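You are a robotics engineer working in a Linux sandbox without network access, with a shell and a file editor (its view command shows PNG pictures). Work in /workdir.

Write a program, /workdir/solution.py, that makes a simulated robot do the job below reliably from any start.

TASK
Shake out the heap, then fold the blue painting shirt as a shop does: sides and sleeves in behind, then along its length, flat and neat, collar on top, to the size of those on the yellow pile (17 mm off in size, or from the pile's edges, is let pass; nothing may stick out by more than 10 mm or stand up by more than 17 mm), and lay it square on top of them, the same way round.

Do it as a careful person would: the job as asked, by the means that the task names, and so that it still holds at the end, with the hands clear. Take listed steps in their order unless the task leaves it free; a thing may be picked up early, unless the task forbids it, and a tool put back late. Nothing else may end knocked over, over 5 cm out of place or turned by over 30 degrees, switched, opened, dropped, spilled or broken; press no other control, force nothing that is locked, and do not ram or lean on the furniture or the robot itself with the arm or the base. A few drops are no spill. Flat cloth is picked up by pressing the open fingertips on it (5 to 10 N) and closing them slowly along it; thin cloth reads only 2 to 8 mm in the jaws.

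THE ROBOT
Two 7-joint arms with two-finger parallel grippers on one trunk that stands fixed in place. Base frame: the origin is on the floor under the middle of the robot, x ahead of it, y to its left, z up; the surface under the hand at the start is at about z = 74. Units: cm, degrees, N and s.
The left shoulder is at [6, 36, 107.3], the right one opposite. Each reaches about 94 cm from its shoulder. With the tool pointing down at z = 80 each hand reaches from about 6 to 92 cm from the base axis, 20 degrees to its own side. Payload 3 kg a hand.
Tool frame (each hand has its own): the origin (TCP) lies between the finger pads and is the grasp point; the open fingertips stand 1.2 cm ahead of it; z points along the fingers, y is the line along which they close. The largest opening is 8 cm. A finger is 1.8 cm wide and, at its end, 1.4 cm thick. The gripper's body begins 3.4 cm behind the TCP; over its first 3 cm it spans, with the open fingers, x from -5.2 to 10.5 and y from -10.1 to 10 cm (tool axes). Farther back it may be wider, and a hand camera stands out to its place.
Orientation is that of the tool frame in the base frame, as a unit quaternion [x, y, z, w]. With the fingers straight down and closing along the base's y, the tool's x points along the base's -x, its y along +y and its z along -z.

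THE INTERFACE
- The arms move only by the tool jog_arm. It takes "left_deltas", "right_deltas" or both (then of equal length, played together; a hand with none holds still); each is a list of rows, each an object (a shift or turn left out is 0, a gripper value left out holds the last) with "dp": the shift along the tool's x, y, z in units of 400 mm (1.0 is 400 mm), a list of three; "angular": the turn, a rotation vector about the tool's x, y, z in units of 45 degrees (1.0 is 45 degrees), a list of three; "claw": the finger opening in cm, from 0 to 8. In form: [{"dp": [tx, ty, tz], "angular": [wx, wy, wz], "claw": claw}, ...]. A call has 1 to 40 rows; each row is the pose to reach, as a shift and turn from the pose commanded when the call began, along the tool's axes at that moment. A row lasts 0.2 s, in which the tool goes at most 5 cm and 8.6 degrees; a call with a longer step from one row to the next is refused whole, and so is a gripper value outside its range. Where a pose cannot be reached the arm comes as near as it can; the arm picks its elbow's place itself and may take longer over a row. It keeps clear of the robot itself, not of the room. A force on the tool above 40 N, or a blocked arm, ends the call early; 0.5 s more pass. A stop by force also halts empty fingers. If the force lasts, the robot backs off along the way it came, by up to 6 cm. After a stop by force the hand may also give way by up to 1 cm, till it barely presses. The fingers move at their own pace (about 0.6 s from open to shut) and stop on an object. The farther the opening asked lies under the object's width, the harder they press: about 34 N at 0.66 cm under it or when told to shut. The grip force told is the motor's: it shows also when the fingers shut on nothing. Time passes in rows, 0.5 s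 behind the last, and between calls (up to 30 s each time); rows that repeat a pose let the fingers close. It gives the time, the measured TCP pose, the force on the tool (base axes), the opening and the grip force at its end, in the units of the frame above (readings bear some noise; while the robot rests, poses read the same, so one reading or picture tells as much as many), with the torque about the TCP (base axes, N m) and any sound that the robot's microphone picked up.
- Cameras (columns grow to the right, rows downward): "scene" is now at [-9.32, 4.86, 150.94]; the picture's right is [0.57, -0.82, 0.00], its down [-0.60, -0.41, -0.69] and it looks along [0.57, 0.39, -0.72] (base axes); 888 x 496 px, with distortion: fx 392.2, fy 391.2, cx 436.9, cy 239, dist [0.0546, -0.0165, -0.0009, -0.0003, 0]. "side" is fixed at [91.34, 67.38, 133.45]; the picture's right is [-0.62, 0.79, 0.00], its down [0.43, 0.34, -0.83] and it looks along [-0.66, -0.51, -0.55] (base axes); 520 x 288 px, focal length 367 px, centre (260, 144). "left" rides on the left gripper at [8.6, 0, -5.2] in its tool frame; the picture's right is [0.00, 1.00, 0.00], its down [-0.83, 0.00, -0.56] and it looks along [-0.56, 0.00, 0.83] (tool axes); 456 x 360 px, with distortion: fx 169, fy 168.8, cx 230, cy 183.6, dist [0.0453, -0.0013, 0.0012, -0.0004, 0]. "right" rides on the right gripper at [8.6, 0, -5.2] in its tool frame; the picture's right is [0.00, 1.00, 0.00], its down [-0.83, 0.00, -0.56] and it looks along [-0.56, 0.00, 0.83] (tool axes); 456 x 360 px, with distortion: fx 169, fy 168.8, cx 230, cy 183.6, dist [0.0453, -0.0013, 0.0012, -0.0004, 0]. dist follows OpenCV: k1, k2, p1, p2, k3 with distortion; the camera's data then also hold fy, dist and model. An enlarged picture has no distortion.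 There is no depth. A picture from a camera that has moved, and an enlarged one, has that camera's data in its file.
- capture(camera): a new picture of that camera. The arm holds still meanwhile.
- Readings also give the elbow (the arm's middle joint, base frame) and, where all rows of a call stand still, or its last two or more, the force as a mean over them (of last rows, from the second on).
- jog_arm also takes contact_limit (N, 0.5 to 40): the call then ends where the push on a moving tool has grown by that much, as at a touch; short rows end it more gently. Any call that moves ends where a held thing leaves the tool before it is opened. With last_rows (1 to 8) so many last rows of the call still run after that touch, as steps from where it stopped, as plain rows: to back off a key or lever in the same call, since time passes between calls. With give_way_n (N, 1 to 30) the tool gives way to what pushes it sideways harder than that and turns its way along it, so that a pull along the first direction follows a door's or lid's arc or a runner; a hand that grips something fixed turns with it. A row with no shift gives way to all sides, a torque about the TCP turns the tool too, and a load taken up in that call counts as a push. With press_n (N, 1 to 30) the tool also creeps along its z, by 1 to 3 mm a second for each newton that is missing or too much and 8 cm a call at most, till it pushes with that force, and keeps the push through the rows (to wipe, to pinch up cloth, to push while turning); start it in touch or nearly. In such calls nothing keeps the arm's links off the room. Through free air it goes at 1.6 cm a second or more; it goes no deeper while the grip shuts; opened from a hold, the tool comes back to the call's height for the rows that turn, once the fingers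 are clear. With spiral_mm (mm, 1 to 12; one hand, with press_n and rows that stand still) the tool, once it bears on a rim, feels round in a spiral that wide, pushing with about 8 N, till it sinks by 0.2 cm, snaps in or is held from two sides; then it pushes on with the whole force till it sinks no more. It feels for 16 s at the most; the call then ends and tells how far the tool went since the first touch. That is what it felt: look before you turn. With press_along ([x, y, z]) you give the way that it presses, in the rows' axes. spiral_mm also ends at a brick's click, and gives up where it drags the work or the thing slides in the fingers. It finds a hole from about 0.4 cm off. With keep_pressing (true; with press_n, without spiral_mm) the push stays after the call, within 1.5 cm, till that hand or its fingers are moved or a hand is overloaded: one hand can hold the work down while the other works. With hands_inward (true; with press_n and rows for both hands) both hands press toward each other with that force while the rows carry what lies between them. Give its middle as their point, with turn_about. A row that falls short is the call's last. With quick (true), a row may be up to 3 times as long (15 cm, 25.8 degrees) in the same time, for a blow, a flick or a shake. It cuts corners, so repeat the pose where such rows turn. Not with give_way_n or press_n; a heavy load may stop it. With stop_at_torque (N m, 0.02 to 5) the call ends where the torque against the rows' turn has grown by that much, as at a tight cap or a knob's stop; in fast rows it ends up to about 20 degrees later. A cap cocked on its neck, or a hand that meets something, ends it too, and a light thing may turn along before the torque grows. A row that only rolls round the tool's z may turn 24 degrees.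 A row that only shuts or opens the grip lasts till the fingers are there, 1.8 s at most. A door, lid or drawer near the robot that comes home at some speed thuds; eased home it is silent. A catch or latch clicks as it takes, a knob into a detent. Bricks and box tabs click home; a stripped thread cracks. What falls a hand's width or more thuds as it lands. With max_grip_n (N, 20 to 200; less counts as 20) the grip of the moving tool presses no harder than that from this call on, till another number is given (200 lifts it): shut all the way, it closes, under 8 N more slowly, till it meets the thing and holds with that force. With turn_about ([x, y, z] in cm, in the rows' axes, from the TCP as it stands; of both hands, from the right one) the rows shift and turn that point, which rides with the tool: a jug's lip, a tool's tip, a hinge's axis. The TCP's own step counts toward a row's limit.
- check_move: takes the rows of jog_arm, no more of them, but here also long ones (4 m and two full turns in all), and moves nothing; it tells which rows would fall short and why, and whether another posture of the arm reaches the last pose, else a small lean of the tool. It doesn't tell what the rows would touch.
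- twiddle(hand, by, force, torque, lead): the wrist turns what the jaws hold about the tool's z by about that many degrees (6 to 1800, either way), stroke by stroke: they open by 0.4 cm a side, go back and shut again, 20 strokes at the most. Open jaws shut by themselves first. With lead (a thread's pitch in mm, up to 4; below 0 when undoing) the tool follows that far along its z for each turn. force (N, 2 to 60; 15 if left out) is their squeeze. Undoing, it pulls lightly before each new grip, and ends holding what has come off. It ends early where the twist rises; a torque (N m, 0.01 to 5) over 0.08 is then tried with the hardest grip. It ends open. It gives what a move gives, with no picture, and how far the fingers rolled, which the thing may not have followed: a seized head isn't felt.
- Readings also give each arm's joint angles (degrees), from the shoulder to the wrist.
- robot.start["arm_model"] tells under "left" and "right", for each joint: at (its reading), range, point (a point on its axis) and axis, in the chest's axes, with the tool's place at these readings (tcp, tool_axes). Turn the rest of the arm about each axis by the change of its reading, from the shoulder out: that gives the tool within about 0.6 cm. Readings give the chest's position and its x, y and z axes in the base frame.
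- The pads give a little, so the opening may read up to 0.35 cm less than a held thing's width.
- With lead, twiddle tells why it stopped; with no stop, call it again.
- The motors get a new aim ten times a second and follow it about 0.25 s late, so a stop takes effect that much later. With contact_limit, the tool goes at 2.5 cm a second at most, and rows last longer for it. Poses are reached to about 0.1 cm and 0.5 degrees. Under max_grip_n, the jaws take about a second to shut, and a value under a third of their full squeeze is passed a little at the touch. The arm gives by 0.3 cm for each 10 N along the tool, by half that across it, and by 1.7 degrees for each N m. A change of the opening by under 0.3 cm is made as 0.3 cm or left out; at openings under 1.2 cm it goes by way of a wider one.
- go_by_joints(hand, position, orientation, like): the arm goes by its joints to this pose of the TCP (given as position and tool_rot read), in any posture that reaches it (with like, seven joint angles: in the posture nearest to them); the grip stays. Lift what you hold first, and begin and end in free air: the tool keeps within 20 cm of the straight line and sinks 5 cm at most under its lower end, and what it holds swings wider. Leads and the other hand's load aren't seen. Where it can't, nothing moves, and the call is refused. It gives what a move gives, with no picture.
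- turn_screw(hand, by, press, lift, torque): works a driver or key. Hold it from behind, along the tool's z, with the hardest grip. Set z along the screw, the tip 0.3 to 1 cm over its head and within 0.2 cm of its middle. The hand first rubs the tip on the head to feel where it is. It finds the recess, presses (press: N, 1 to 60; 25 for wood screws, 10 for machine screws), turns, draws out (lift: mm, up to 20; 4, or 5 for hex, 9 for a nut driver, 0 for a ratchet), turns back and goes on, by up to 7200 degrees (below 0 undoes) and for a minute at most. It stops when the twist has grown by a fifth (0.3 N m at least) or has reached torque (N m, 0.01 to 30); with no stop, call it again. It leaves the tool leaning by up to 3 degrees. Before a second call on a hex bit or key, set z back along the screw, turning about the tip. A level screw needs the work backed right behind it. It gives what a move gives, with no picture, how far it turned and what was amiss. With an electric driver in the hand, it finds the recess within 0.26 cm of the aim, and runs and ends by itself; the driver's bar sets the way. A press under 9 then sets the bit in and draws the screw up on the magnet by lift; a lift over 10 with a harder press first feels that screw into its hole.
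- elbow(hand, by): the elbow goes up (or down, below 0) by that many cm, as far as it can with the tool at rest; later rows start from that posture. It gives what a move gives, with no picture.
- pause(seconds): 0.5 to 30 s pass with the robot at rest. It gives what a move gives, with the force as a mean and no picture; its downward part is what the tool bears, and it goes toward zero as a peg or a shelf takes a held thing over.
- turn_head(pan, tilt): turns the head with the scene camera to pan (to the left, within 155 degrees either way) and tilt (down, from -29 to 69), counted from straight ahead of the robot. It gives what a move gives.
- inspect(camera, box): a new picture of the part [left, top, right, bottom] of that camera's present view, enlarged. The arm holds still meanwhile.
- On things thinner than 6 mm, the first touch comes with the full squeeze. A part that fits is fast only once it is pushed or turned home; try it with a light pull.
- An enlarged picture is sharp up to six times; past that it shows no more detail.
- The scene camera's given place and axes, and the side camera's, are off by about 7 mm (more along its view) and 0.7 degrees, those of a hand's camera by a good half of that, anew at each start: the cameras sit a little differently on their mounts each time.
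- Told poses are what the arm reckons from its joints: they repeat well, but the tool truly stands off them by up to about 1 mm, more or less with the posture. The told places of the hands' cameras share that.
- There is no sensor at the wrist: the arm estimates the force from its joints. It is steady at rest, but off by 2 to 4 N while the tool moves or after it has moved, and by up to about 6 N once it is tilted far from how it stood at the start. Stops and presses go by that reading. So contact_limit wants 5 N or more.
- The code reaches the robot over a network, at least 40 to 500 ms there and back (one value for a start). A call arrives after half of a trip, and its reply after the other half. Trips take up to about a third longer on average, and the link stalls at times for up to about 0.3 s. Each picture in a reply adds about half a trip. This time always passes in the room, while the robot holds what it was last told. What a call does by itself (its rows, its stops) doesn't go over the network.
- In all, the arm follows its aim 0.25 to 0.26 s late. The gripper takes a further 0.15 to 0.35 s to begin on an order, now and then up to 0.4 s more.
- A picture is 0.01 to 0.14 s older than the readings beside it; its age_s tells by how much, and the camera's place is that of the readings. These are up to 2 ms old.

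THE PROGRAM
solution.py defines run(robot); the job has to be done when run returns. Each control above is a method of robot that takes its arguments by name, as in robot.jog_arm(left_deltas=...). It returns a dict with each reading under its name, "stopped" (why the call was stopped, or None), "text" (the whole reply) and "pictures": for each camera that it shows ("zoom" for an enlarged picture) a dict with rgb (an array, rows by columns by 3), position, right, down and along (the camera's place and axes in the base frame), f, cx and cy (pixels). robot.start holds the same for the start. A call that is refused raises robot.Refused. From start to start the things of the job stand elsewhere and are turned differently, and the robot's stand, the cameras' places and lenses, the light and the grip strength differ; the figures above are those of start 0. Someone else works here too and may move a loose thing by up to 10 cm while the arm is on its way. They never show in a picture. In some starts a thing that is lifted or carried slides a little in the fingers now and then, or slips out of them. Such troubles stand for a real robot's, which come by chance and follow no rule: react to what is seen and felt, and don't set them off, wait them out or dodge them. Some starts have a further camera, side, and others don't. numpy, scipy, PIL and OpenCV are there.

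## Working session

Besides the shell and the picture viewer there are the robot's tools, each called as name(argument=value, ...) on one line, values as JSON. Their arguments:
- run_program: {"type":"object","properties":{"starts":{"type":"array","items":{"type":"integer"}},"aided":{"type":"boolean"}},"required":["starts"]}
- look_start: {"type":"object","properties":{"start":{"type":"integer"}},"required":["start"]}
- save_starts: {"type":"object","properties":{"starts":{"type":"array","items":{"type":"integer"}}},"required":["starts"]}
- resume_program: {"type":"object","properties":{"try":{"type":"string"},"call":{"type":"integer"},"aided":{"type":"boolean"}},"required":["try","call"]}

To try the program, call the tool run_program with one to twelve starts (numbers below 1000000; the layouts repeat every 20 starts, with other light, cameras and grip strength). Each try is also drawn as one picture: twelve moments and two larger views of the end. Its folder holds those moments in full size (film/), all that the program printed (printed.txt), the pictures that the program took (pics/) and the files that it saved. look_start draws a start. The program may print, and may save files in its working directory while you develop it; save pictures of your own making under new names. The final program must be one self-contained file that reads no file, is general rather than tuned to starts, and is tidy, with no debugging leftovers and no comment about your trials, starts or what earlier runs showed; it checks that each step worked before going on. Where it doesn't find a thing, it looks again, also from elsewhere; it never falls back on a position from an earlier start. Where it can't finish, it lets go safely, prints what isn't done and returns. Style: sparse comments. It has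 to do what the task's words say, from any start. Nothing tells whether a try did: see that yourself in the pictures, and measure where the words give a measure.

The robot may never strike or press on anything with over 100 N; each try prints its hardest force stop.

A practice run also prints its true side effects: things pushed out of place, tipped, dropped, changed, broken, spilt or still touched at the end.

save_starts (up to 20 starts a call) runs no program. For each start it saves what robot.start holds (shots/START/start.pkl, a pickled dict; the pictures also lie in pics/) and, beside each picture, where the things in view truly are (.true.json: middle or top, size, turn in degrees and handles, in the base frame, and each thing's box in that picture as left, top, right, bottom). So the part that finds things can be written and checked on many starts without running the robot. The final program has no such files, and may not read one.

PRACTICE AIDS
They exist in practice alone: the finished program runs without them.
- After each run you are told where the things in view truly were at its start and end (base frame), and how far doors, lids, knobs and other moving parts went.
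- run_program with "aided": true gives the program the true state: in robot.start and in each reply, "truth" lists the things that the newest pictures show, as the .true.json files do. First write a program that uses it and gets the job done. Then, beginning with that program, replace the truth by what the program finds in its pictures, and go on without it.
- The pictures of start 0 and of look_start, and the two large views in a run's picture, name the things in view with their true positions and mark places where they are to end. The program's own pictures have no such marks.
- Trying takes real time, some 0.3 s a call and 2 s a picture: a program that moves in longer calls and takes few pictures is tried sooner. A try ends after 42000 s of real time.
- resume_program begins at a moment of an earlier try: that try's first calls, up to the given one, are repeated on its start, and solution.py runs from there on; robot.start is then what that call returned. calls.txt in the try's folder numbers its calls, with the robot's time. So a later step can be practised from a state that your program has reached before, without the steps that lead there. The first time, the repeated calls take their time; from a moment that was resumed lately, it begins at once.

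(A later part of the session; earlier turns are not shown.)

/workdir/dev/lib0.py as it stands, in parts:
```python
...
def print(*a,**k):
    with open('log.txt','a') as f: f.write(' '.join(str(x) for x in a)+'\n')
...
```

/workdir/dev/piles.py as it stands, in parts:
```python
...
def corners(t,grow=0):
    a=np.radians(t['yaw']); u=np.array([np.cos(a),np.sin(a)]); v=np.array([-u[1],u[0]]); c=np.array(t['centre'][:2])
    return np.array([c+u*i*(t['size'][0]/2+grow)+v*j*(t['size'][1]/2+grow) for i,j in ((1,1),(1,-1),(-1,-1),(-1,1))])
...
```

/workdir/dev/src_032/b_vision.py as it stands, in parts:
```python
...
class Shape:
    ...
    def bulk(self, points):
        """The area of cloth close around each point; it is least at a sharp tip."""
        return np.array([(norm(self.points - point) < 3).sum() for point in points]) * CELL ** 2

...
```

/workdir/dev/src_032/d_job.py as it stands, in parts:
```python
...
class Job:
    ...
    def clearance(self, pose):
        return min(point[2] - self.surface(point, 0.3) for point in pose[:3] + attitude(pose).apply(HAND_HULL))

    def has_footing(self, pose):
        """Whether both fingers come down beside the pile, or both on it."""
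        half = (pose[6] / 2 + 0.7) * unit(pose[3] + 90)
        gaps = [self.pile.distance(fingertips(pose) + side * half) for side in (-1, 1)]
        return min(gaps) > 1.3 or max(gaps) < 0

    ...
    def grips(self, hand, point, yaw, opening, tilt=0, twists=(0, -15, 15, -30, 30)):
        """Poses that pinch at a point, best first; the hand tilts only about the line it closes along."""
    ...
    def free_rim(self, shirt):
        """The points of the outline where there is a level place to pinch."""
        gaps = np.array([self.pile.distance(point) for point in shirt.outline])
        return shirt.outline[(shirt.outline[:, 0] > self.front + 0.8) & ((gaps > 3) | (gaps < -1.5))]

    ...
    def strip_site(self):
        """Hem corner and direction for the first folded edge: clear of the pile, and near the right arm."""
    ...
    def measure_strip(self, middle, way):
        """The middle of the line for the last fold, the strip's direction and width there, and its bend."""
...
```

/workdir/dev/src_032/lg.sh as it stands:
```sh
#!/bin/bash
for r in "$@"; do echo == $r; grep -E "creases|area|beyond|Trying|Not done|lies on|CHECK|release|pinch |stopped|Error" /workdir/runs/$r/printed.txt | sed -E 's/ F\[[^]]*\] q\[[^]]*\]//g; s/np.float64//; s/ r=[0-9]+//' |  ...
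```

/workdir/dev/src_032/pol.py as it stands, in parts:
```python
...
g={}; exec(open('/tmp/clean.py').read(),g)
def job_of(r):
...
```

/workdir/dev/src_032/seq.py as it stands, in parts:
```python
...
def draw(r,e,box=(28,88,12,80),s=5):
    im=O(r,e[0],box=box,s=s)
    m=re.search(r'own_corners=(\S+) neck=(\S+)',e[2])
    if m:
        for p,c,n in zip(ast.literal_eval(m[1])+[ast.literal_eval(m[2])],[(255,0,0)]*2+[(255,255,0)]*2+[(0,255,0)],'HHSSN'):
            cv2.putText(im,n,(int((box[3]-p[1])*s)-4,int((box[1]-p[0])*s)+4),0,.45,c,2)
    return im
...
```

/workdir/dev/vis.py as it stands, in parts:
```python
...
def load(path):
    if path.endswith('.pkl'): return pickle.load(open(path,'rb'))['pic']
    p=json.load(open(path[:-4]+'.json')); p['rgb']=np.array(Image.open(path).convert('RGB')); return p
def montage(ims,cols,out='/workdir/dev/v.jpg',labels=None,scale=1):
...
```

View /workdir/dev/v.jpg

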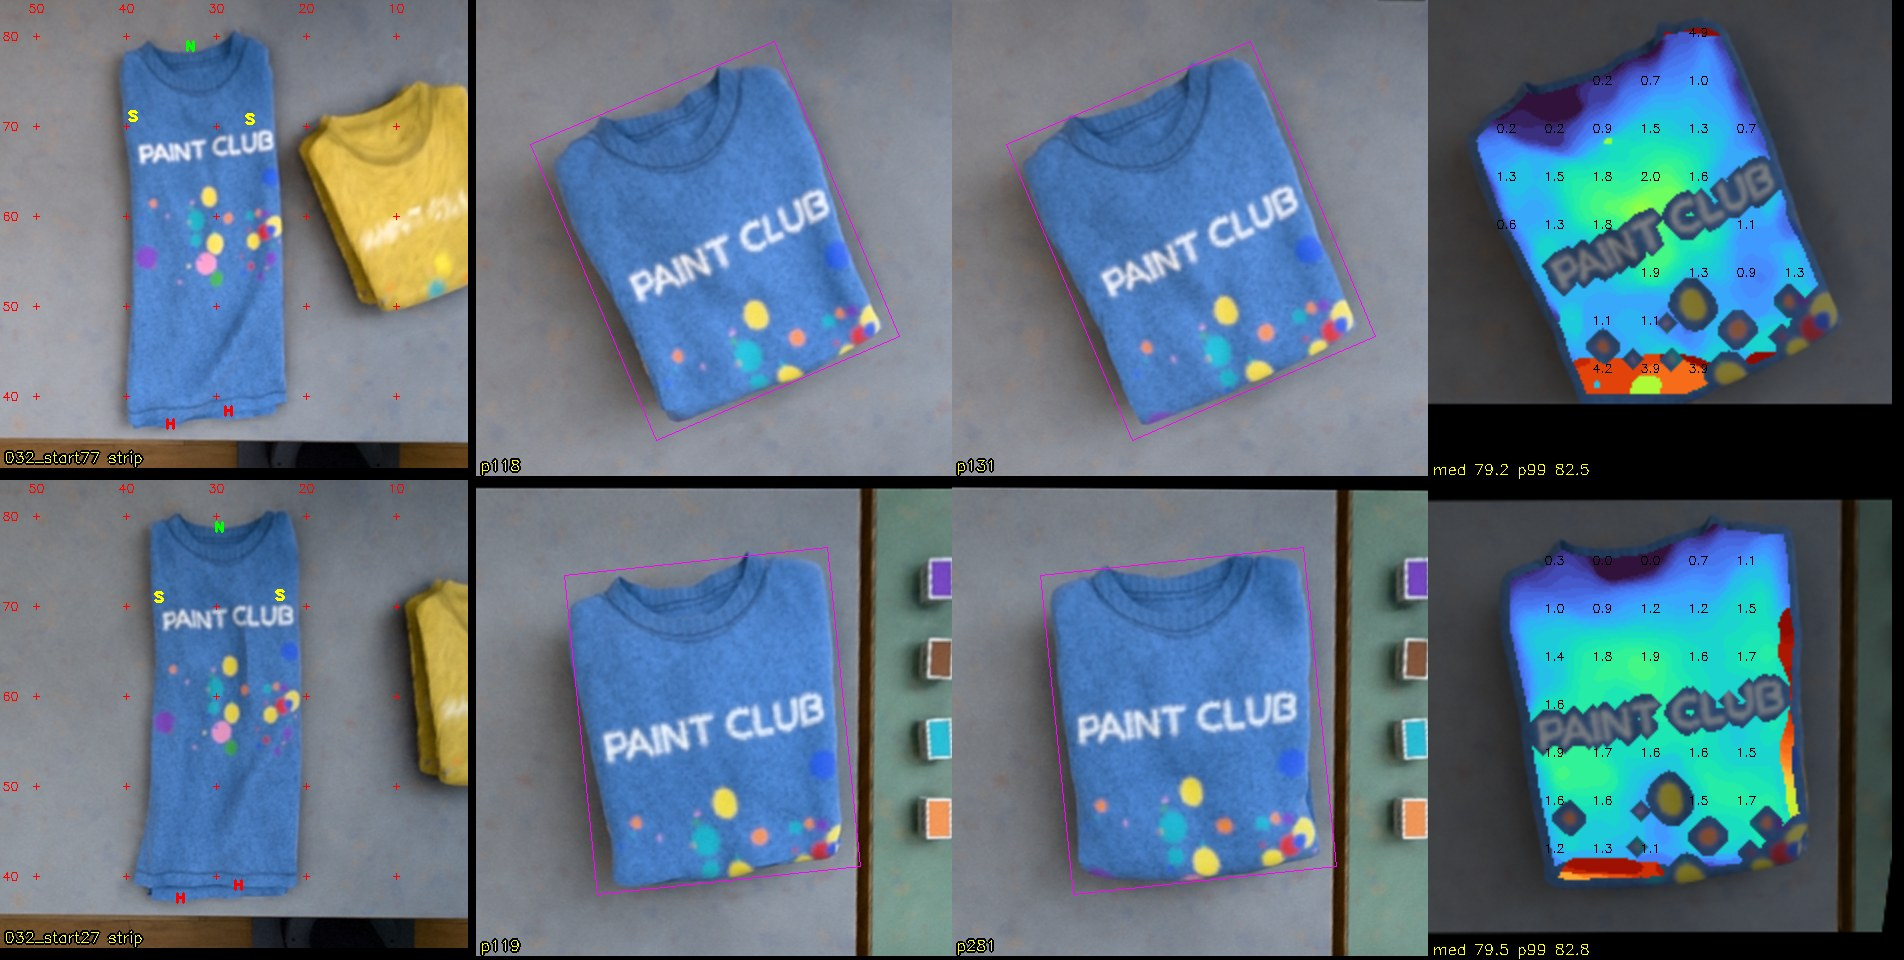

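```bash
cd /workdir/src; cat ../dev/piles.py | head -40; grep -h "lay_on_pile/pinch" -B1 -A1 /workdir/runs/0{25,26,27,28,29,30,31,32}_*/printed.txt | grep -E "lay_on_pile/(pinch|descend)" | sed -E 's/ F\[[^]]*\]//g; s/ r=[0-9]+//' | cut -c1-200; cat mock3.py | head -80
```

```text
import json,glob,numpy as np,cv2
from PIL import Image
P={}
for k in range(20):
    best={}
    for f in glob.glob(f'/workdir/shots/{k}/pics/*.true.json'):
        T=json.load(open(f)); T=T if isinstance(T,list) else T.get('things',T)
        for t in T:
            if 'yellow painting' in t['name']: best[round(t['centre'][2])]=t
    P[k]=best[max(best)]
def corners(t,grow=0):
    a=np.radians(t['yaw']); u=np.array([np.cos(a),np.sin(a)]); v=np.array([-u[1],u[0]]); c=np.array(t['centre'][:2])
    return np.array([c+u*i*(t['size'][0]/2+grow)+v*j*(t['size'][1]/2+grow) for i,j in ((1,1),(1,-1),(-1,-1),(-1,1))])
if __name__=='__main__':
    s=8; im=np.full((90*s,120*s,3),255,np.uint8)
    f=lambda p:np.c_[(90-np.array(p)[...,1].ravel())*s,(110-np.array(p)[...,0].ravel())*s].astype(np.int32)
    for x in range(30,110,10): cv2.line(im,tuple(f([x,90])[0]),tuple(f([x,-30])[0]),(220,220,220)); cv2.putText(im,str(x),tuple(f([x,89])[0]),0,.4,(0,0,0))
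    for y in range(-20,90,10): cv2.line(im,tuple(f([20,y])[0]),tuple(f([110,y])[0]),(220,220,220)); cv2.putText(im,str(y),tuple(f([107,y])[0]),0,.4,(0,0,0))
    cv2.line(im,tuple(f([34,90])[0]),tuple(f([34,-30])[0]),(0,0,0))
    for r in (80,86,92): cv2.circle(im,tuple(f([6,-36])[0]),r*s,(0,150,0))
    for k,t in P.items():
        print(k,t['centre'],t['size'],t['yaw']+90); C=corners(t); cv2.polylines(im,[f(C)],True,(200,120,0)); cv2.putText(im,str(k),tuple(f(C[np.argmax(C[:,1])])[0]),0,.4,(255,0,0))
    Image.fromarray(im).save('v.jpg')
#88 t=236.5 lay_on_pile/descend | l [57.4,34.8,76.4] w7.20 q[8,37,25] | r [58.0,24.5,76.2] w7.20 q[6,8,41] 
#89 t=246.3 lay_on_pile/pinch | l [57.6,34.5,75.8] w0.81 q[9,37,24] | r [58.2,25.0,75.7] w0.80 q[6,8,41] 
#98 t=306.7 lay_on_pile/descend | l [57.3,34.0,76.4] w7.20 q[8,44,30] | r [57.2,24.5,76.3] w7.20 q[-3,10,48] 
#99 t=317.7 lay_on_pile/pinch | l [57.5,33.6,75.8] w0.77 q[8,44,29] | r [57.4,24.8,75.7] w0.70 q[-3,10,49] 
#93 t=282.6 lay_on_pile/descend | l [58.3,35.0,76.4] w7.16 q[5,44,31] | r [58.3,25.3,76.3] w7.20 q[7,-2,54] 
#94 t=291.8 lay_on_pile/pinch | l [58.4,34.7,75.9] w0.77 q[6,44,30] | r [58.6,25.5,75.7] w0.86 q[6,-2,55] 
#72 t=203.1 lay_on_pile/descend | l [58.2,33.9,76.4] w7.21 q[9,33,27] | r [58.1,25.8,76.3] w7.21 q[21,-14,42] 
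#73 t=214.1 lay_on_pile/pinch | l [58.4,33.6,75.9] w0.70 q[9,33,26] | r [58.2,26.2,75.8] w0.62 q[21,-14,42] 
#82 t=267.4 lay_on_pile/descend | l [58.4,34.2,76.4] w7.20 q[10,38,32] | r [57.8,25.1,76.2] w7.20 q[11,-8,52] 
#83 t=276.8 lay_on_pile/pinch | l [58.6,34.0,75.9] w0.84 q[10,38,30] | r [58.1,25.2,75.7] w0.71 q[11,-8,53] 
#83 t=236.0 lay_on_pile/descend | l [56.9,37.7,76.6] w7.21 q[6,47,29] | r [58.0,26.2,76.3] w7.21 q[18,-16,57] 
#84 t=240.8 lay_on_pile/pinch | l [57.1,37.3,75.9] w0.82 q[6,47,29] | r [58.1,26.5,75.6] w0.71 q[18,-16,57] 
#82 t=245.2 lay_on_pile/descend | l [57.7,37.6,76.4] w7.17 q[6,43,31] | r [58.5,26.1,76.2] w7.17 q[14,-11,58] 
#83 t=253.8 lay_on_pile/pinch | l [57.9,37.1,75.9] w0.70 q[7,44,30] | r [58.6,26.4,75.7] w0.72 q[14,-11,58] 
#114 t=375.7 lay_on_pile/descend | l [57.2,35.7,76.4] w7.20 q[1,50,31] | r [57.9,26.1,76.4] w7.18 q[25,-21,57] 
#115 t=385.5 lay_on_pile/pinch | l [57.4,35.4,75.9] w0.78 q[2,50,30] | r [58.1,26.4,75.8] w0.78 q[24,-21,57] 
#78 t=251.2 lay_on_pile/descend | l [57.8,34.8,76.4] w7.15 q[-16,58,40] | r [57.6,25.0,76.2] w7.15 q[14,-10,51] 
#79 t=260.2 lay_on_pile/pinch | l [57.9,34.4,75.8] w0.65 q[-15,59,38] | r [57.7,25.2,75.8] w0.73 q[14,-10,51] 
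#80 t=269.2 lay_on_pile/descend | l [57.7,33.2,76.3] w7.18 q[-1,46,28] | r [57.9,24.2,76.2] w7.16 q[12,0,40] 
#81 t=278.3 lay_on_pile/pinch | l [57.8,32.9,75.8] w0.84 q[0,46,27] | r [58.0,24.8,75.8] w0.78 q[12,0,40] 
#80 t=235.7 lay_on_pile/descend | l [57.2,36.0,76.5] w7.17 q[4,38,27] | r [57.2,26.4,76.5] w7.20 q[9,0,38] 
#81 t=246.4 lay_on_pile/pinch | l [57.3,35.5,75.8] w0.68 q[5,39,26] | r [57.4,26.9,75.8] w0.75 q[9,-1,39] 
#80 t=271.5 lay_on_pile/descend | l [57.5,33.8,76.4] w7.20 q[8,36,26] | r [57.6,24.8,76.1] w7.18 q[16,-7,40] 
#81 t=276.6 lay_on_pile/pinch | l [57.8,33.4,75.9] w0.74 q[9,36,25] | r [57.7,25.2,75.8] w0.82 q[16,-7,40] 
#215 t=728.3 lay_on_pile/descend | l [57.5,33.5,76.5] w7.16 q[8,37,25] | r [57.1,24.3,76.6] w7.20 q[24,-17,39] 
#216 t=739.7 lay_on_pile/pinch | l [57.5,33.2,75.9] w0.79 q[8,37,24] | r [57.1,24.8,75.9] w0.86 q[24,-17,39] 
#80 t=236.2 lay_on_pile/descend | l [57.1,37.6,76.4] w7.20 q[-22,59,37] | r [57.1,29.0,76.6] w7.20 q[10,-11,41] 
#81 t=253.2 lay_on_pile/pinch | l [57.2,37.3,75.8] w0.70 q[-21,59,36] | r [57.3,29.6,75.8] w0.61 q[10,-10,42] 
#81 t=263.3 lay_on_pile/descend | l [57.3,36.2,76.4] w7.19 q[14,38,28] | r [57.8,26.9,76.4] w7.19 q[14,-8,55] 
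#82 t=272.7 lay_on_pile/pinch | l [57.5,35.8,75.8] w0.78 q[14,38,27] | r [58.0,27.2,75.7] w0.72 q[13,-8,56] 
"""Closed-loop mock with my rough cloth model: python3 mock3.py flags seeds...  (v verbose, f stop when flat, p pictures)"""
import sys,os; os.environ['OPENBLAS_NUM_THREADS']='1'; sys.path.insert(0,'/workdir/dev/sur')
from cloth import Cloth
from mock2 import *
from vis import montage
import io,contextlib,traceback
cv2.setNumThreads(1)
class Done(BaseException): pass
def where():
    f,n=sys._getframe(1),[]
    while f:
        if f.f_code.co_filename.endswith('solution.py'): n.append(f.f_code.co_name)
        f=f.f_back
    return n
class Phys(Mock):
    def __init__(s,seed,verbose=False,miss=.05):
        Mock.__init__(s,seed%20,verbose=verbose); s.rng=r=np.random.default_rng(seed); s.miss=miss; s.c=c=Cloth(bend=r.choice([4000,8000])); s.ims=[]; s.acts=[]
        t=PILES[s.k]; f=t['yaw']+90; c.pile=(np.array(t['centre'][:2]),np.array([U(f),U(f+90)])); I=np.eye(3); a=r.uniform(0,360)
        c.put(np.c_[(c.V+(0,21))@np.array([U(a),U(a+90)])+(58,42),np.full(c.n,125)]); i=r.integers(c.n); c.grab('x',[i],[[0,0,0]],(c.x[i].copy(),I))
        c.go(1.5,{'x':(np.array([58,42,128.]),I)}); c.go(1)
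        for z in range(120,78,-6): c.go(.25,{'x':(np.r_[(58,42)+5*U(z*15),z],I)})
        c.drop('x'); c.go(1)
        s.sp=[]
        for p in SPOTS:
            t=np.argmin(np.linalg.norm(c.V[c.T].mean(1)-(p[0],-p[1]),axis=1)); s.sp.append(t)
    def where(s): return where()
    def pose(s,h): x,R,_,_=s.arm[h].fk(s.arm[h].q); return x,R
    def ground(s,p):
        c,ax=s.c.pile; return 78.2 if (np.abs(ax@(p[:2]-c))<(11.4,9.4)).all() else 74
    def jog_arm(s,left_deltas=None,right_deltas=None,quick=False,press_n=None,contact_limit=None,**kw):
        rows={h:r for h,r in (('left',left_deltas),('right',right_deltas)) if r}; c=s.c; wh=where(); tag='/'.join(w for w in wh[::-1] if w not in('run','work','jog','move','stage'))
        n=len(next(iter(rows.values()))); assert 1<=n<=40 and all(len(r)==n for r in rows.values()),n
        o={h:s.pose(h) for h in rows}; last={h:(np.zeros(3),Rot.identity()) for h in rows}; worst={}; gap=99; stopped=None; f0=dict(c.force); top=0
        if press_n:
            for h in rows:
                x,R=o[h]; low=x[2]-np.abs(R[2])@(.9,s.w[h]/2+1.4,1.2); o[h]=(x+R[:,2]*(low-s.ground(x)-.15)/-R[2,2],R)
        for i in range(n):
            dt=.2
            for h,r in rows.items():
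                a=s.arm[h]; dp=np.array(r[i].get('dp',[0,0,0]))*40; dr=Rot.from_rotvec(np.array(r[i].get('angular',[0,0,0]))*np.pi/4); m=3 if quick else 1
                assert np.linalg.norm(dp-last[h][0])<=5*m and np.degrees((last[h][1].inv()*dr).magnitude())<=8.6*m,(h,i,dp,last[h][0])
                if contact_limit: dt=max(dt,np.linalg.norm(dp-last[h][0])/2.5)
                last[h]=(dp,dr); a.q,e,an=a.ik(o[h][0]+o[h][1]@dp,Rot.from_matrix(o[h][1])*dr,it=25)
                if e>.3 or an>1.5: worst[h]=max(worst.get(h,(0,)),(round(float(e),1),round(float(an),1),i,np.degrees(a.q).round().tolist()))
                if 'claw' in r[i]:
                    w=r[i]['claw']; assert 0<=w<=8; s.w[h]=w
                    if w>1 and h in c.held: c.drop(h)
                    if w==0:
                        x,R=s.pose(h); l=(c.x-x)@R; d=np.hypot(l[:,0],l[:,1]); ids=np.nonzero((d<max(1.35,d.min()+.01))&(d<1.7)&(np.abs(l[:,2])<4))[0]
                        if len(ids) and s.rng.random()>s.miss: c.grab(h,ids,l[ids]*(1,1,0)+(0,0,.7),(x,R)); s.w[h]=.3
                        s.acts.append((h[0],np.round(c.V[ids].mean(0)).astype(int).tolist() if h in c.held else None))
            c.go(dt,{h:s.pose(h) for h in rows if h in c.held}); s.t+=.45 if press_n else dt
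            top=max([top]+[np.linalg.norm(f) for f in c.force.values()])
            if i%3==2 or i==n-1: gap=min(gap,s.gap())
            if contact_limit:
                if any(np.linalg.norm(c.force[h]-f0[h])>contact_limit/3 for h in c.held) or any(not c.held and s.pose(h)[0][2]<s.ground(s.pose(h)[0])+1.3 for h in rows): stopped='touch'; break
        c.go(.7); s.t+=.7+bool(press_n)*1.3
        if worst: s.warn.append(f'SHORT {tag} {worst}')
        if gap<0: s.warn.append(f'GAP {tag} {gap:.1f}')
        if top>5: s.warn.append(f'PULL {tag} {top:.1f}')
        st=s.state(); st['stopped']=stopped
        [s.acts.append(w) for w in wh if w in ('trail','spread','lay_by_shoulders','tug','fold_behind','lay_on_pile','nudge') and w not in s.acts[-1:] and press_n is None and c.held and 'release' not in wh]
        if s.v: print(f'{s.t:6.1f} {tag:45s} n={n} gap={gap:.0f}',np.round(st['left_position'],1),np.round(st['right_position'],1),stopped or '')
        return st
    def shot(s,camera,box=None):
        s.poly=np.array([(0,0),(0,.1),(.1,0)],float); wh=s.where; s.where=lambda:[]; p=Mock.shot(s,camera,box); s.where=wh; c=s.c; im=p['rgb']
        true=dict(p,position=p['position']+(s.err[0]*p['right']+s.err[1]*p['down'])*(camera in s.arm)); uv=(project(true,c.x)*16).astype(np.int32)
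        for t in c.T: cv2.fillConvexPoly(im,uv[t],(75,125,195),cv2.LINE_8,4)
        for t in s.sp:
            X=c.x[c.T[t]]
            if np.cross(X[1]-X[0],X[2]-X[0])@(p['position']-X[0])>0: cv2.fillConvexPoly(im,uv[c.T[t]],(230,220,100),cv2.LINE_8,4)
        if {'see_shirt','check_result'}&set(where()):
            s.ims.append((c.top(4),f'{s.t:.0f}')); s.acts.append(f'|{len(s.ims)-1}')
        return p
if __name__=='__main__':
    fl=sys.argv[1]; src=open(os.environ.get('SOL','/tmp/clean.py')).read(); ims=[]; labs=[]; T=[]
    for k in sys.argv[2:]:
        g={}; exec(compile(src,'solution.py','exec'),g); m=Phys(int(k),'v' in fl); out=io.StringIO()
        def face(col):
            c=m.c; k=np.argsort(np.linalg.norm(c.V[c.T].mean(1)-(0,-4),axis=1))[:8]; X=c.x[c.T[k]]
```

```bash
cd /workdir/src; cat > t12.py <<'E'
from pol import *
j,E,pic=job_of('032_start48')
unit,norm,stretch,tips_at=g['unit'],g['norm'],g['stretch'],g['tips_at']
e=[e for e in E if 'measure_strip' in e[1]][0]
sh=g['find_cloth'](pic(e[0]),'blue',j.front)
j.see_shirt=lambda p:sh
print(j.strip_site(), j.pile.hull[:,0][np.argmax(j.pile.hull[:,0,1])])
m,way,w,b=j.measure_strip(np.array([59,34]),3); print(m,way,w,b)
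for off in (4,5,6):
  for tw in (15,0,-10,-20,-35,-50,-65):
    p=m-off*unit(way+90); yaw=way+90+tw
    out=[]
    for lean in range(0,36,4):
        pose=tips_at(p,74.3,yaw,lean*unit(yaw),7.2); out.append('%5.1f/%4.1f'%(stretch('right',pose),j.clearance(pose)))
    print(off,'%3d'%tw,*out, j.has_footing(pose))
E
python3 t12.py
```

```text
(array([37.67102322, 23.25      ]), 2) [52.22443 20.81771]
[58.69584979 33.9789036 ] 3.0767136 15.700000253369975 0.4568918800401791
4  15  76.5/ 1.2  75.8/ 0.5  75.1/-0.2  74.4/-0.9  73.8/-1.6  73.2/-2.4  72.7/-3.1  72.3/-3.9  71.9/-4.6 True
4   0  76.5/ 1.2  75.5/ 0.5  74.5/-0.2  73.6/-0.9  72.7/-1.6  72.0/-2.4  71.2/-3.1  70.6/-3.9  70.1/-4.6 True
4 -10  76.5/ 1.2  75.4/ 0.5  74.2/-0.2  73.2/-0.9  72.2/-1.6  71.3/-2.4  70.5/-3.1  69.8/-3.9  69.2/-4.6 True
4 -20  76.5/ 1.2  75.2/ 0.5  74.0/-0.2  72.9/-0.9  71.8/-1.6  70.8/-2.4  70.0/-3.1  69.2/-3.9  68.5/-4.6 True
4 -35  76.5/ 1.2  75.2/ 0.5  73.8/-0.2  72.6/-0.9  71.5/-1.6  70.4/-2.4  69.5/-3.1  68.7/-3.9  68.1/-4.6 True
4 -50  76.5/ 4.9  75.2/ 4.7  73.8/-0.2  72.6/-0.9  71.5/-1.6  70.5/-2.4  69.5/-3.1  68.8/-3.9  68.1/-4.6 True
4 -65  76.5/ 4.9  75.3/ 0.8  74.0/ 0.7  72.9/ 0.5  71.8/ 0.2  70.9/-0.0  70.0/-0.3  69.3/-0.6  68.6/-0.9 True
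5  15  75.8/ 1.2  75.1/ 0.5  74.3/-0.2  73.7/-0.9  73.1/-1.6  72.5/-2.4  72.1/-3.1  71.6/-3.9  71.3/-4.6 True
5   0  75.8/ 1.2  74.8/ 0.5  73.8/-0.2  72.9/-0.9  72.0/-1.6  71.3/-2.4  70.6/-3.1  69.9/-3.9  69.4/-4.6 True
5 -10  75.8/ 1.2  74.6/ 0.5  73.5/-0.2  72.5/-0.9  71.5/-1.6  70.6/-2.4  69.8/-3.1  69.1/-3.9  68.5/-4.6 True
5 -20  75.8/ 1.2  74.5/ 0.5  73.3/-0.2  72.1/-0.9  71.1/-1.6  70.1/-2.4  69.3/-3.1  68.5/-3.9  67.9/-4.6 True
5 -35  75.8/ 1.2  74.4/ 0.5  73.1/-0.2  71.9/-0.9  70.7/-1.6  69.7/-2.4  68.8/-3.1  68.0/-3.9  67.4/-4.6 True
5 -50  75.8/ 1.2  74.4/ 0.5  73.1/-0.2  71.9/-0.9  70.8/-1.6  69.7/-2.4  68.8/-3.1  68.0/-3.9  67.4/-4.6 True
5 -65  75.8/ 1.0  74.5/ 0.8  73.3/ 0.7  72.2/ 0.5  71.1/ 0.2  70.1/-0.0  69.3/-0.3  68.5/-0.6  67.9/-0.9 True
6  15  75.1/ 1.2  74.3/ 0.5  73.6/-0.2  73.0/-0.9  72.4/-1.6  71.9/-2.4  71.4/-3.1  71.0/-3.9  70.6/-4.6 True
6   0  75.1/ 1.2  74.1/ 0.5  73.1/-0.2  72.2/-0.9  71.3/-1.6  70.6/-2.4  69.9/-3.1  69.3/-3.9  68.7/-4.6 True
6 -10  75.1/ 1.2  73.9/ 0.5  72.8/-0.2  71.7/-0.9  70.8/-1.6  69.9/-2.4  69.1/-3.1  68.4/-3.9  67.8/-4.6 True
6 -20  75.1/ 1.2  73.8/ 0.5  72.6/-0.2  71.4/-0.9  70.4/-1.6  69.4/-2.4  68.6/-3.1  67.8/-3.9  67.2/-4.6 True
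6 -35  75.1/ 1.2  73.7/ 0.5  72.4/-0.2  71.2/-0.9  70.0/-1.6  69.0/-2.4  68.1/-3.1  67.3/-3.9  66.7/-4.6 True
6 -50  75.1/ 1.2  73.7/ 0.5  72.4/-0.2  71.2/-0.9  70.0/-1.6  69.0/-2.4  68.1/-3.1  67.3/-3.9  66.7/-4.6 True
6 -65  75.1/ 1.0  73.8/ 0.8  72.6/ 0.7  71.4/ 0.5  70.4/ 0.2  69.4/-0.0  68.5/-0.3  67.8/-0.6  67.1/-0.9 True
```

```bash
cd /workdir/src; cat > t13.py <<'E'
from pol import *
ims=[];lab=[]
for r in ['032_start40','032_start48','032_start77','032_start27']:
    j,E,pic=job_of(r); unit=g['unit']
    idx=[i for i,e in enumerate(E) if 'unfold/see_shirt' in e[1]]
    S=[e for e in E if 'inspect' in e[1] and 'see_shirt' in e[1]]
    i0=[i for i,e in enumerate(S) if 'unfold/see_shirt' in e[1]][0]
    for e in S[i0-1:i0+5]:
        sh=g['find_cloth'](pic(e[0]),'blue',j.front); im=draw(r,e); f=lambda p:(int((80-p[1])*5),int((88-p[0])*5))
        pts=j.free_rim(sh)
        for w,c in ((-40,(255,0,255)),(-10,(0,255,255))):
            cv2.circle(im,f(g['peak'](pts,pts@unit(w)-0.6*sh.bulk(pts))),6 if w==-40 else 9,c,2)
        ims.append(im); lab.append(f'{r[-7:]} p{e[0]} {e[3]}')
montage(ims,6,labels=lab)
E
python3 t13.py
```

```text
(no output)
```

View /workdir/dev/v.jpg

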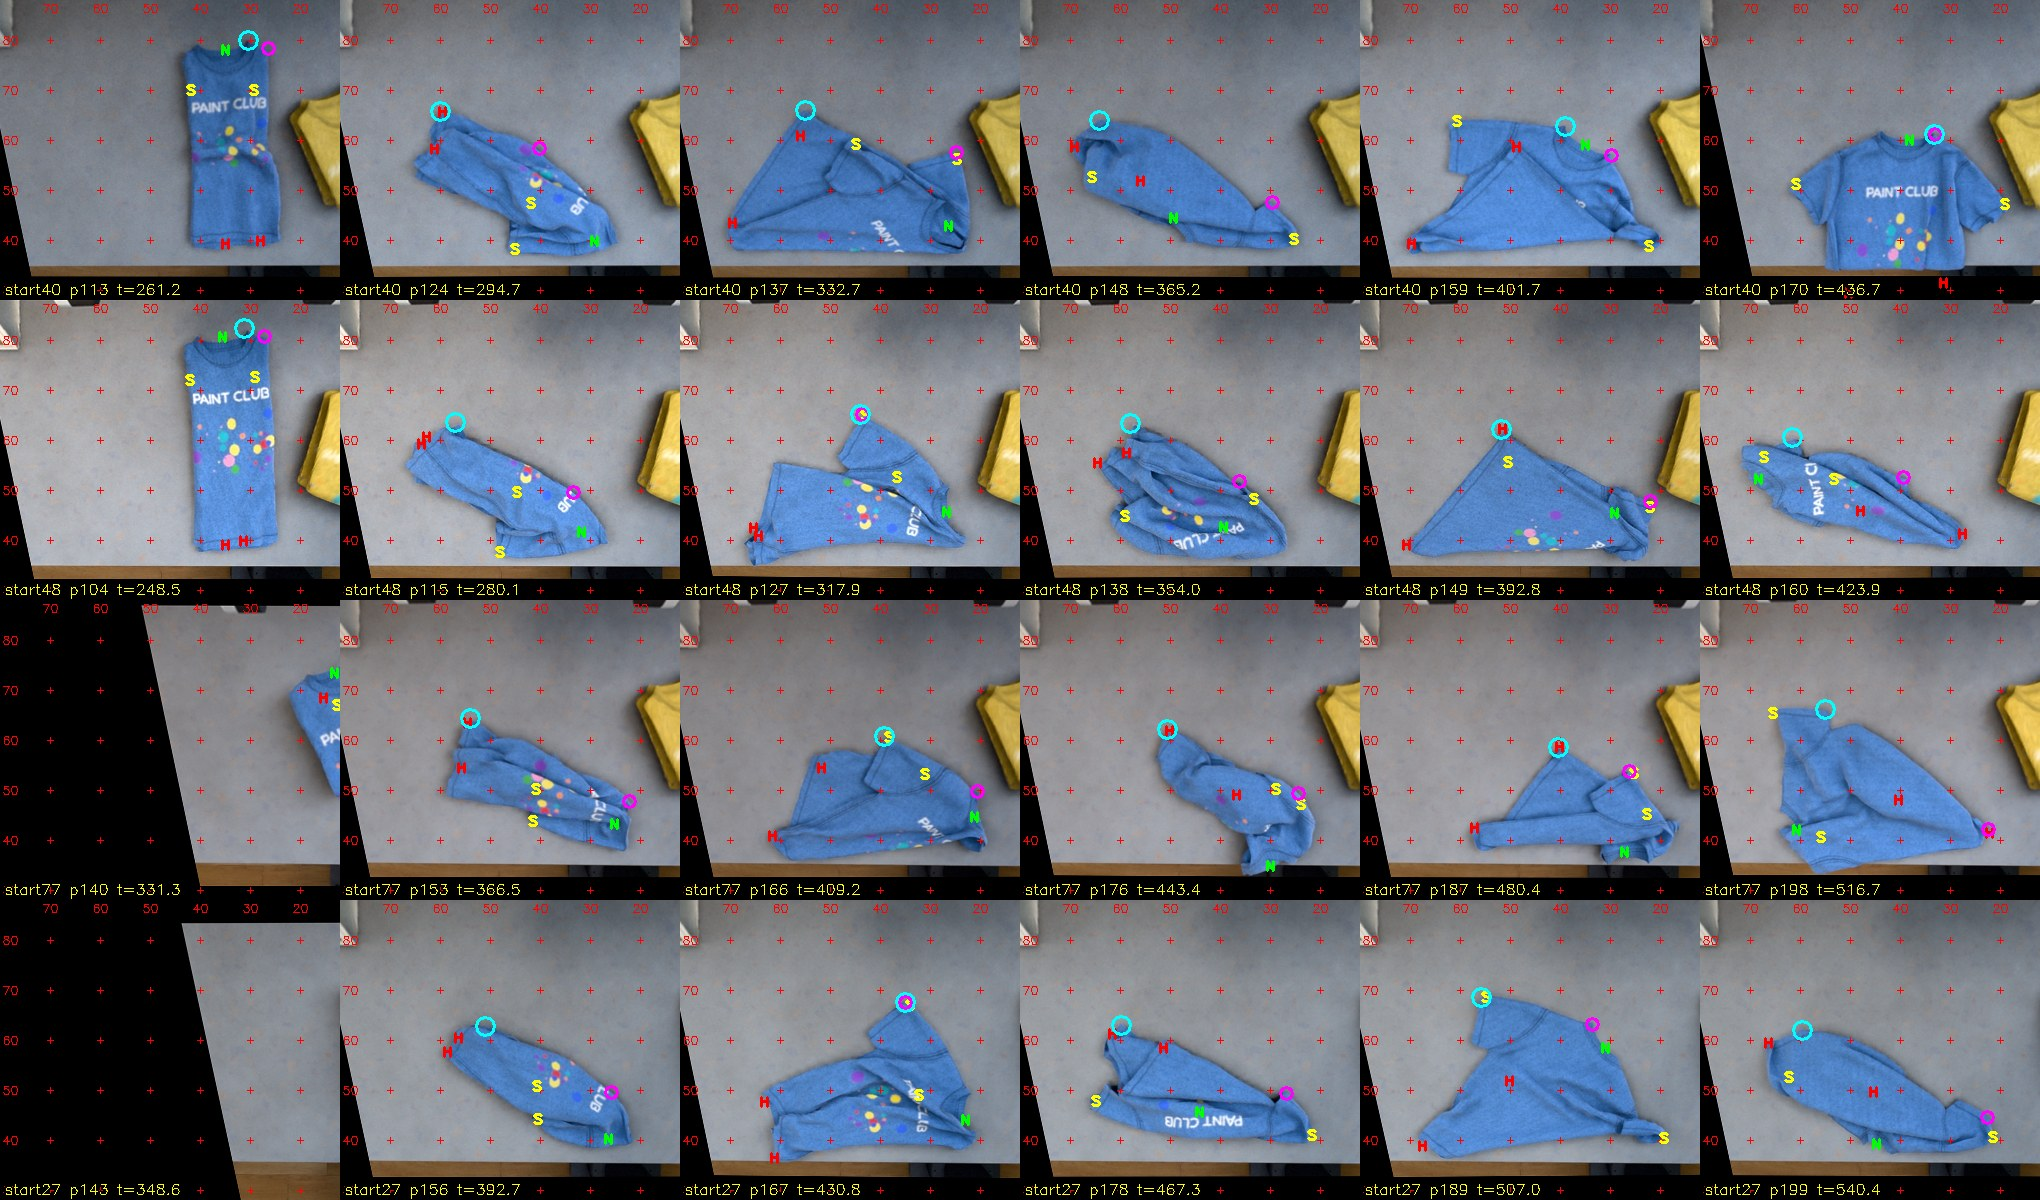

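```bash
cd /workdir; grep -hE "pinch \|" runs/0{26,27,28,29,30,31,32}_*/printed.txt | grep -oE "w[0-9.]+" | grep -v w8.0 | tr -d w | sort -n | awk '{a[NR]=$1} END{print NR, a[1],a[2],a[3],a[4],a[5],a[8],a[12],a[int(NR/2)],a[NR-12],a[NR-8],a[NR-5],a[NR-4],a[NR-3],a[NR-2],a[NR-1],a[NR]}'; ls dev | head -80; for d in dev/src_*; do echo $d; grep -A8 "def strip_site" $d/d_job.py | grep -E "distance"; done; grep -n "fold_first_side\|fold_second" runs/032_start40/printed.txt | sed -E 's/ r=[0-9]+//' | cut -c1-220
```

```text
405 0.00 0.00 0.00 0.08 0.08 0.14 0.22 0.39 7.99 7.99 7.99 7.99 7.99 7.99 7.99 7.99
chain.py
e1.py
e2.py
faces.pkl
kin.py
lay_search.py
lib0.py
lib1.py
lib2.py
lib3.py
m0.jpg
m1.jpg
m17.jpg
m2.jpg
m3.jpg
m5.jpg
m6.jpg
m7.jpg
m9.jpg
m_left.jpg
m_right.jpg
m_scene.jpg
mock.py
piles.py
r1.py
r2.py
r3.py
r4.py
r5.py
r6.py
r7.py
r8.py
src_025
src_026
src_028
src_030
src_031
src_032
sur
t.py
tone.py
v.jpg
v1.jpg
vis.py
dev/src_025
            if min(pile.distance(corner + a * along) for a in range(0, 46, 2)) > 1.3:
dev/src_026
            if min(pile.distance(corner + a * along) - 1.8 * (16 < a < 26) for a in range(0, 46, 2)) > 1.3:
dev/src_028
            if min(pile.distance(corner + a * along) - 1.8 * (16 < a < 26) for a in range(0, 46, 2)) > 1.3:
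dev/src_030
            if min(pile.distance(corner + a * along) - 1.8 * (16 < a < 26) for a in range(0, 46, 2)) > 1.3:
dev/src_031
            if min(pile.distance(corner + a * along) - 1.8 * (16 < a < 26) for a in range(0, 46, 2)) > 1.3:
dev/src_032
            if min(pile.distance(corner + a * along) - 1.8 * (16 < a < 26) for a in range(0, 46, 2)) > 1.3:
74:#61 t=185.0 fold_first_side/see_shirt/look | l [66.4,37.9,114.3] w7.97 F[0,0,1] q[-22,7,103] | r [60.0,-28.0,100.0] w8.00 F[0,-1,0] q[4,0,52] 
75:  #62 inspect left fold_first_side/see_shirt/look
78:#64 t=190.9 fold_first_side/fold_behind/descend | l [78.6,31.2,76.3] w3.97 F[-1,0,0] q[-16,18,46] | r [38.5,34.0,76.4] w4.99 F[0,0,1] q[9,-20,51] 
79:#65 t=194.0 fold_first_side/fold_behind/pinch | l [78.9,32.8,75.5] w0.32 F[-1,-3,10] q[-15,18,45] | r [39.0,36.3,75.5] w0.45 F[0,-5,11] q[9,-19,57] 
80:#66 t=199.0 fold_first_side/fold_behind | l [78.4,27.2,75.9] w0.29 F[0,1,2] q[-15,17,48] | r [38.5,26.1,76.0] w0.45 F[0,1,2] q[7,-21,37] 
81:#67 t=201.7 fold_first_side/fold_behind/release | l [78.5,24.6,83.8] w3.49 F[0,0,1] q[-18,17,54] | r [38.6,23.4,83.9] w3.55 F[2,2,-1] q[11,-21,40] 
82:#68 t=205.9 fold_second_side/see_shirt/look | l [66.3,36.7,114.3] w8.00 F[0,1,1] q[-22,7,102] | r [60.0,-28.0,100.0] w8.00 F[-1,0,-1] q[1,0,52] 
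83:  #69 inspect left fold_second_side/see_shirt/look
85:#71 t=212.7 fold_second_side/fold_behind/descend | l [76.8,42.1,76.3] w4.00 F[1,-1,1] q[-18,21,45] | r [37.2,40.6,76.4] w4.99 F[0,0,0] q[4,-31,47] 
86:#72 t=215.8 fold_second_side/fold_behind/pinch | l [76.9,40.5,75.5] w0.35 F[1,2,9] q[-18,21,44] | r [37.9,38.9,75.7] w0.29 F[0,3,10] q[3,-32,42] 
87:#73 t=219.9 fold_second_side/fold_behind | l [76.9,41.1,76.0] w0.35 F[-1,0,2] q[-17,20,45] | r [37.1,38.9,75.8] w0.26 F[2,-4,2] q[3,-31,43] 
88:#74 t=222.1 fold_second_side/fold_behind/release | l [76.8,43.8,84.0] w3.55 F[0,-1,1] q[-19,18,50] | r [37.1,41.6,83.8] w3.46 F[0,-2,0] q[4,-28,53] 
176:#151 t=490.1 fold_first_side/see_shirt/look | l [66.5,38.0,114.3] w8.00 F[-1,0,1] q[-32,10,103] | r [60.0,-28.0,100.1] w8.00 F[0,0,-1] q[20,-2,52] 
177:  #152 inspect left fold_first_side/see_shirt/look
180:#154 t=495.9 fold_first_side/fold_behind/descend | l [78.9,31.1,76.3] w4.00 F[-1,0,2] q[-21,24,48] | r [39.2,36.4,76.2] w4.99 F[-1,-1,1] q[16,-35,59] 
181:#155 t=498.6 fold_first_side/fold_behind/pinch | l [79.2,32.0,75.5] w1.95 F[-1,-1,11] q[-20,24,48] | r [39.8,37.7,75.6] w2.34 F[3,0,8] q[15,-32,66] 
182:#156 t=503.9 fold_first_side/fold_behind | l [78.1,27.5,75.9] w1.95 F[-2,0,0] q[-21,25,48] | r [38.4,26.4,75.9] w2.24 F[-1,0,0] q[5,-31,35] 
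183:#157 t=505.9 fold_first_side/fold_behind/release | l [78.2,24.9,83.9] w3.46 F[0,0,0] q[-23,22,54] | r [38.6,23.6,83.9] w3.55 F[0,0,0] q[8,-31,38] 
184:#158 t=510.0 fold_second_side/see_shirt/look | l [66.3,37.1,114.3] w8.00 F[-1,1,0] q[-33,11,103] | r [60.1,-27.8,99.9] w7.97 F[1,1,1] q[0,0,52] 
185:  #159 inspect left fold_second_side/see_shirt/look
```

```bash
cd /workdir/src; cat > t14.py <<'E'
from pol import *
from piles import P as PL, corners
def fake(k,front=34.6):
    class Rb: start=pickle.load(open(f'/workdir/shots/{k}/start.pkl','rb'))
    j=g['Job'](Rb); j.front=front; t=PL[k]; p=g['Pile'].__new__(g['Pile']); p.top=78.2; p.facing=t['yaw']+90; p.centre=np.array(t['centre'][:2]); p.length,p.width=22.9,18.9
    C=corners(t); pts=np.vstack([[c+(np.roll(C,s,0)[i]-c)*1.2/np.linalg.norm(np.roll(C,s,0)[i]-c) for s in (1,-1)] for i,c in enumerate(C)])
    p.hull=cv2.convexHull(pts.astype(np.float32)); return j
if __name__=='__main__':
  unit=g['unit']
  for k in range(20):
    j=fake(k); c,way=j.strip_site(); out=[]
    for drift in (0.5,1.2,2,2.7,3.5):
        m=c+(20.8+drift*.3)*unit(way)+(8.2+drift)*unit(way+90); ok='-'
        for off in (4.5,5.2,5.9):
            G=j.grips('right',m-off*unit(way+90),way+90,7.2,15,(0,-10,-20,-35,15))
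            if G: ok='%.1f/%d/%d'%(off,G[0][3]-way-90,np.linalg.norm(G[0][4:6])); break
        out.append('%-12s'%ok)
    print(k,j.pile.centre,j.pile.facing,c.round(1),way,*out)
E
python3 t14.py
```

```text
Traceback (most recent call last):
  File "/workdir/src/t14.py", line 11, in <module>
    j=fake(k); c,way=j.strip_site(); out=[]
                     ~~~~~~~~~~~~^^
  File "<string>", line 892, in strip_site
AttributeError: 'NoneType' object has no attribute 'width'
```

```bash
cd /workdir/src; sed -i 's/p.hull=cv2.convexHull(pts.astype(np.float32)); return j/p.hull=cv2.convexHull(pts.astype(np.float32)); j.pile=p; return j/' t14.py; python3 t14.py; sed -i 's/ - 1.8 \* (16 < a < 26)//' /tmp/clean.py; echo; python3 t14.py; cd /workdir;  grep -hE "pinch \|" runs/0{26,27,28,29,30,31,32}_*/printed.txt | grep -oE "w[0-9.]+" | tr -d w | awk '$1<7' | sort -n | tail -12 | xargs
```

```text
0 [59.2 10.1] 23.0 [36.8 24.5] 0 4.5/-35/15   4.5/-35/15   4.5/-35/18   4.5/-20/19   4.5/-20/26  
1 [68.3  8.8] 4.0 [36.8 21. ] 0 4.5/0/7      4.5/0/7      4.5/-35/15   4.5/-35/15   4.5/-35/15  
2 [56.6  4. ] -31.0 [36.8 20. ] 0 4.5/0/7      4.5/0/7      4.5/15/15    4.5/15/16    4.5/0/15    
3 [64.2  7.7] -2.0 [36.8 20.8] 0 4.5/0/7      4.5/-10/6    4.5/-10/6    5.2/-20/7    4.5/-35/15  
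4 [51.2  3.4] 3.0 [36.8 20. ] 0 4.5/0/7      4.5/0/14     4.5/0/15     4.5/0/15     4.5/0/15    
5 [63.9  7.5] 3.0 [36.8 20. ] 0 4.5/0/7      4.5/0/7      4.5/0/7      4.5/-20/7    4.5/-35/15  
6 [51.2  1.7] -11.0 [36.8 20. ] 0 4.5/0/15     4.5/0/15     4.5/0/15     4.5/0/15     4.5/0/15    
7 [61.8 -0.9] 6.0 [36.8 20. ] 0 4.5/0/15     4.5/0/15     4.5/0/15     4.5/0/15     4.5/0/15    
8 [58.3  9.6] -17.0 [37.5 23. ] 2 5.9/-20/6    -            -            -            -           
9 [68.7  7.2] -16.0 [36.8 22.2] 0 4.5/-10/15   4.5/-10/15   4.5/-10/15   4.5/-10/17   4.5/-10/20  
10 [62.6  5.8] 5.0 [36.8 20. ] 0 4.5/0/7      4.5/0/7      4.5/0/7      4.5/-20/14   4.5/0/15    
11 [64.4  0.3] 3.0 [36.8 20. ] 0 4.5/0/15     4.5/0/15     4.5/0/15     4.5/0/15     4.5/0/15    
12 [51.5  1.3] -7.0 [36.8 20. ] 0 4.5/0/15     4.5/0/15     4.5/0/15     4.5/0/15     4.5/0/15    
13 [66.2  7.1] -27.0 [36.8 23.2] 0 4.5/-20/14   4.5/-20/14   4.5/-10/17   4.5/-10/20   4.5/-10/23  
14 [62.4  2.3] -1.0 [36.8 20. ] 0 4.5/0/15     4.5/0/15     4.5/0/15     4.5/0/15     4.5/0/15    
15 [63.7  7.3] 13.0 [36.8 20. ] 0 4.5/0/7      4.5/0/7      4.5/0/7      4.5/-35/15   4.5/-20/14  
16 [57.8  6.7] -3.0 [36.8 20. ] 0 4.5/0/7      4.5/0/7      4.5/0/7      4.5/-20/7    4.5/-35/15  
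17 [62.8  8.9] 23.0 [37.5 21.8] 2 4.5/-35/15   4.5/-35/15   4.5/-35/15   4.5/-20/17   4.5/-10/23  
18 [61.  8.] -11.0 [36.8 22. ] 0 4.5/0/7      4.5/-20/7    5.9/-10/6    -            -           
19 [64.8  0.6] -11.0 [36.8 20. ] 0 4.5/0/15     4.5/0/15     4.5/0/15     4.5/0/15     4.5/0/15    

0 [59.2 10.1] 23.0 [37.5 23.2] 2 5.9/-35/7    -            4.5/-35/18   4.5/-35/18   5.2/-35/19  
1 [68.3  8.8] 4.0 [36.8 20.2] 0 4.5/0/7      4.5/0/7      4.5/0/7      4.5/-35/15   4.5/-35/15  
2 [56.6  4. ] -31.0 [36.8 20. ] 0 4.5/0/7      4.5/0/7      4.5/15/15    4.5/15/16    4.5/0/15    
3 [64.2  7.7] -2.0 [36.8 20. ] 0 4.5/0/7      4.5/0/7      4.5/0/7      4.5/-20/7    5.2/-35/7   
4 [51.2  3.4] 3.0 [36.8 20. ] 0 4.5/0/7      4.5/0/14     4.5/0/15     4.5/0/15     4.5/0/15    
5 [63.9  7.5] 3.0 [36.8 20. ] 0 4.5/0/7      4.5/0/7      4.5/0/7      4.5/-20/7    4.5/-35/15  
6 [51.2  1.7] -11.0 [36.8 20. ] 0 4.5/0/15     4.5/0/15     4.5/0/15     4.5/0/15     4.5/0/15    
7 [61.8 -0.9] 6.0 [36.8 20. ] 0 4.5/0/15     4.5/0/15     4.5/0/15     4.5/0/15     4.5/0/15    
8 [58.3  9.6] -17.0 [36.8 23. ] 0 4.5/-35/7    5.9/-10/6    -            -            -           
9 [68.7  7.2] -16.0 [36.8 20.2] 0 4.5/0/7      4.5/0/7      4.5/-10/15   4.5/-10/15   4.5/-10/15  
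10 [62.6  5.8] 5.0 [36.8 20. ] 0 4.5/0/7      4.5/0/7      4.5/0/7      4.5/-20/14   4.5/0/15    
11 [64.4  0.3] 3.0 [36.8 20. ] 0 4.5/0/15     4.5/0/15     4.5/0/15     4.5/0/15     4.5/0/15    
12 [51.5  1.3] -7.0 [36.8 20. ] 0 4.5/0/15     4.5/0/15     4.5/0/15     4.5/0/15     4.5/0/15    
13 [66.2  7.1] -27.0 [36.8 21.5] 0 4.5/-10/6    4.5/0/7      4.5/-20/14   4.5/-20/14   4.5/-20/15  
14 [62.4  2.3] -1.0 [36.8 20. ] 0 4.5/0/15     4.5/0/15     4.5/0/15     4.5/0/15     4.5/0/15    
15 [63.7  7.3] 13.0 [36.8 20. ] 0 4.5/0/7      4.5/0/7      4.5/0/7      4.5/-35/15   4.5/-20/14  
16 [57.8  6.7] -3.0 [36.8 20. ] 0 4.5/0/7      4.5/0/7      4.5/0/7      4.5/-20/7    4.5/-35/15  
17 [62.8  8.9] 23.0 [37.5 21.8] 2 4.5/-35/15   4.5/-35/15   4.5/-35/15   4.5/-20/17   4.5/-10/23  
18 [61.  8.] -11.0 [36.8 20.8] 0 4.5/0/7      4.5/-10/6    4.5/-10/6    5.2/-20/7    5.9/-35/7   
19 [64.8  0.6] -11.0 [36.8 20. ] 0 4.5/0/15     4.5/0/15     4.5/0/15     4.5/0/15     4.5/0/15    
0.78 0.78 0.79 0.82 0.82 0.84 0.84 0.84 0.86 0.86 1.95 2.34
```

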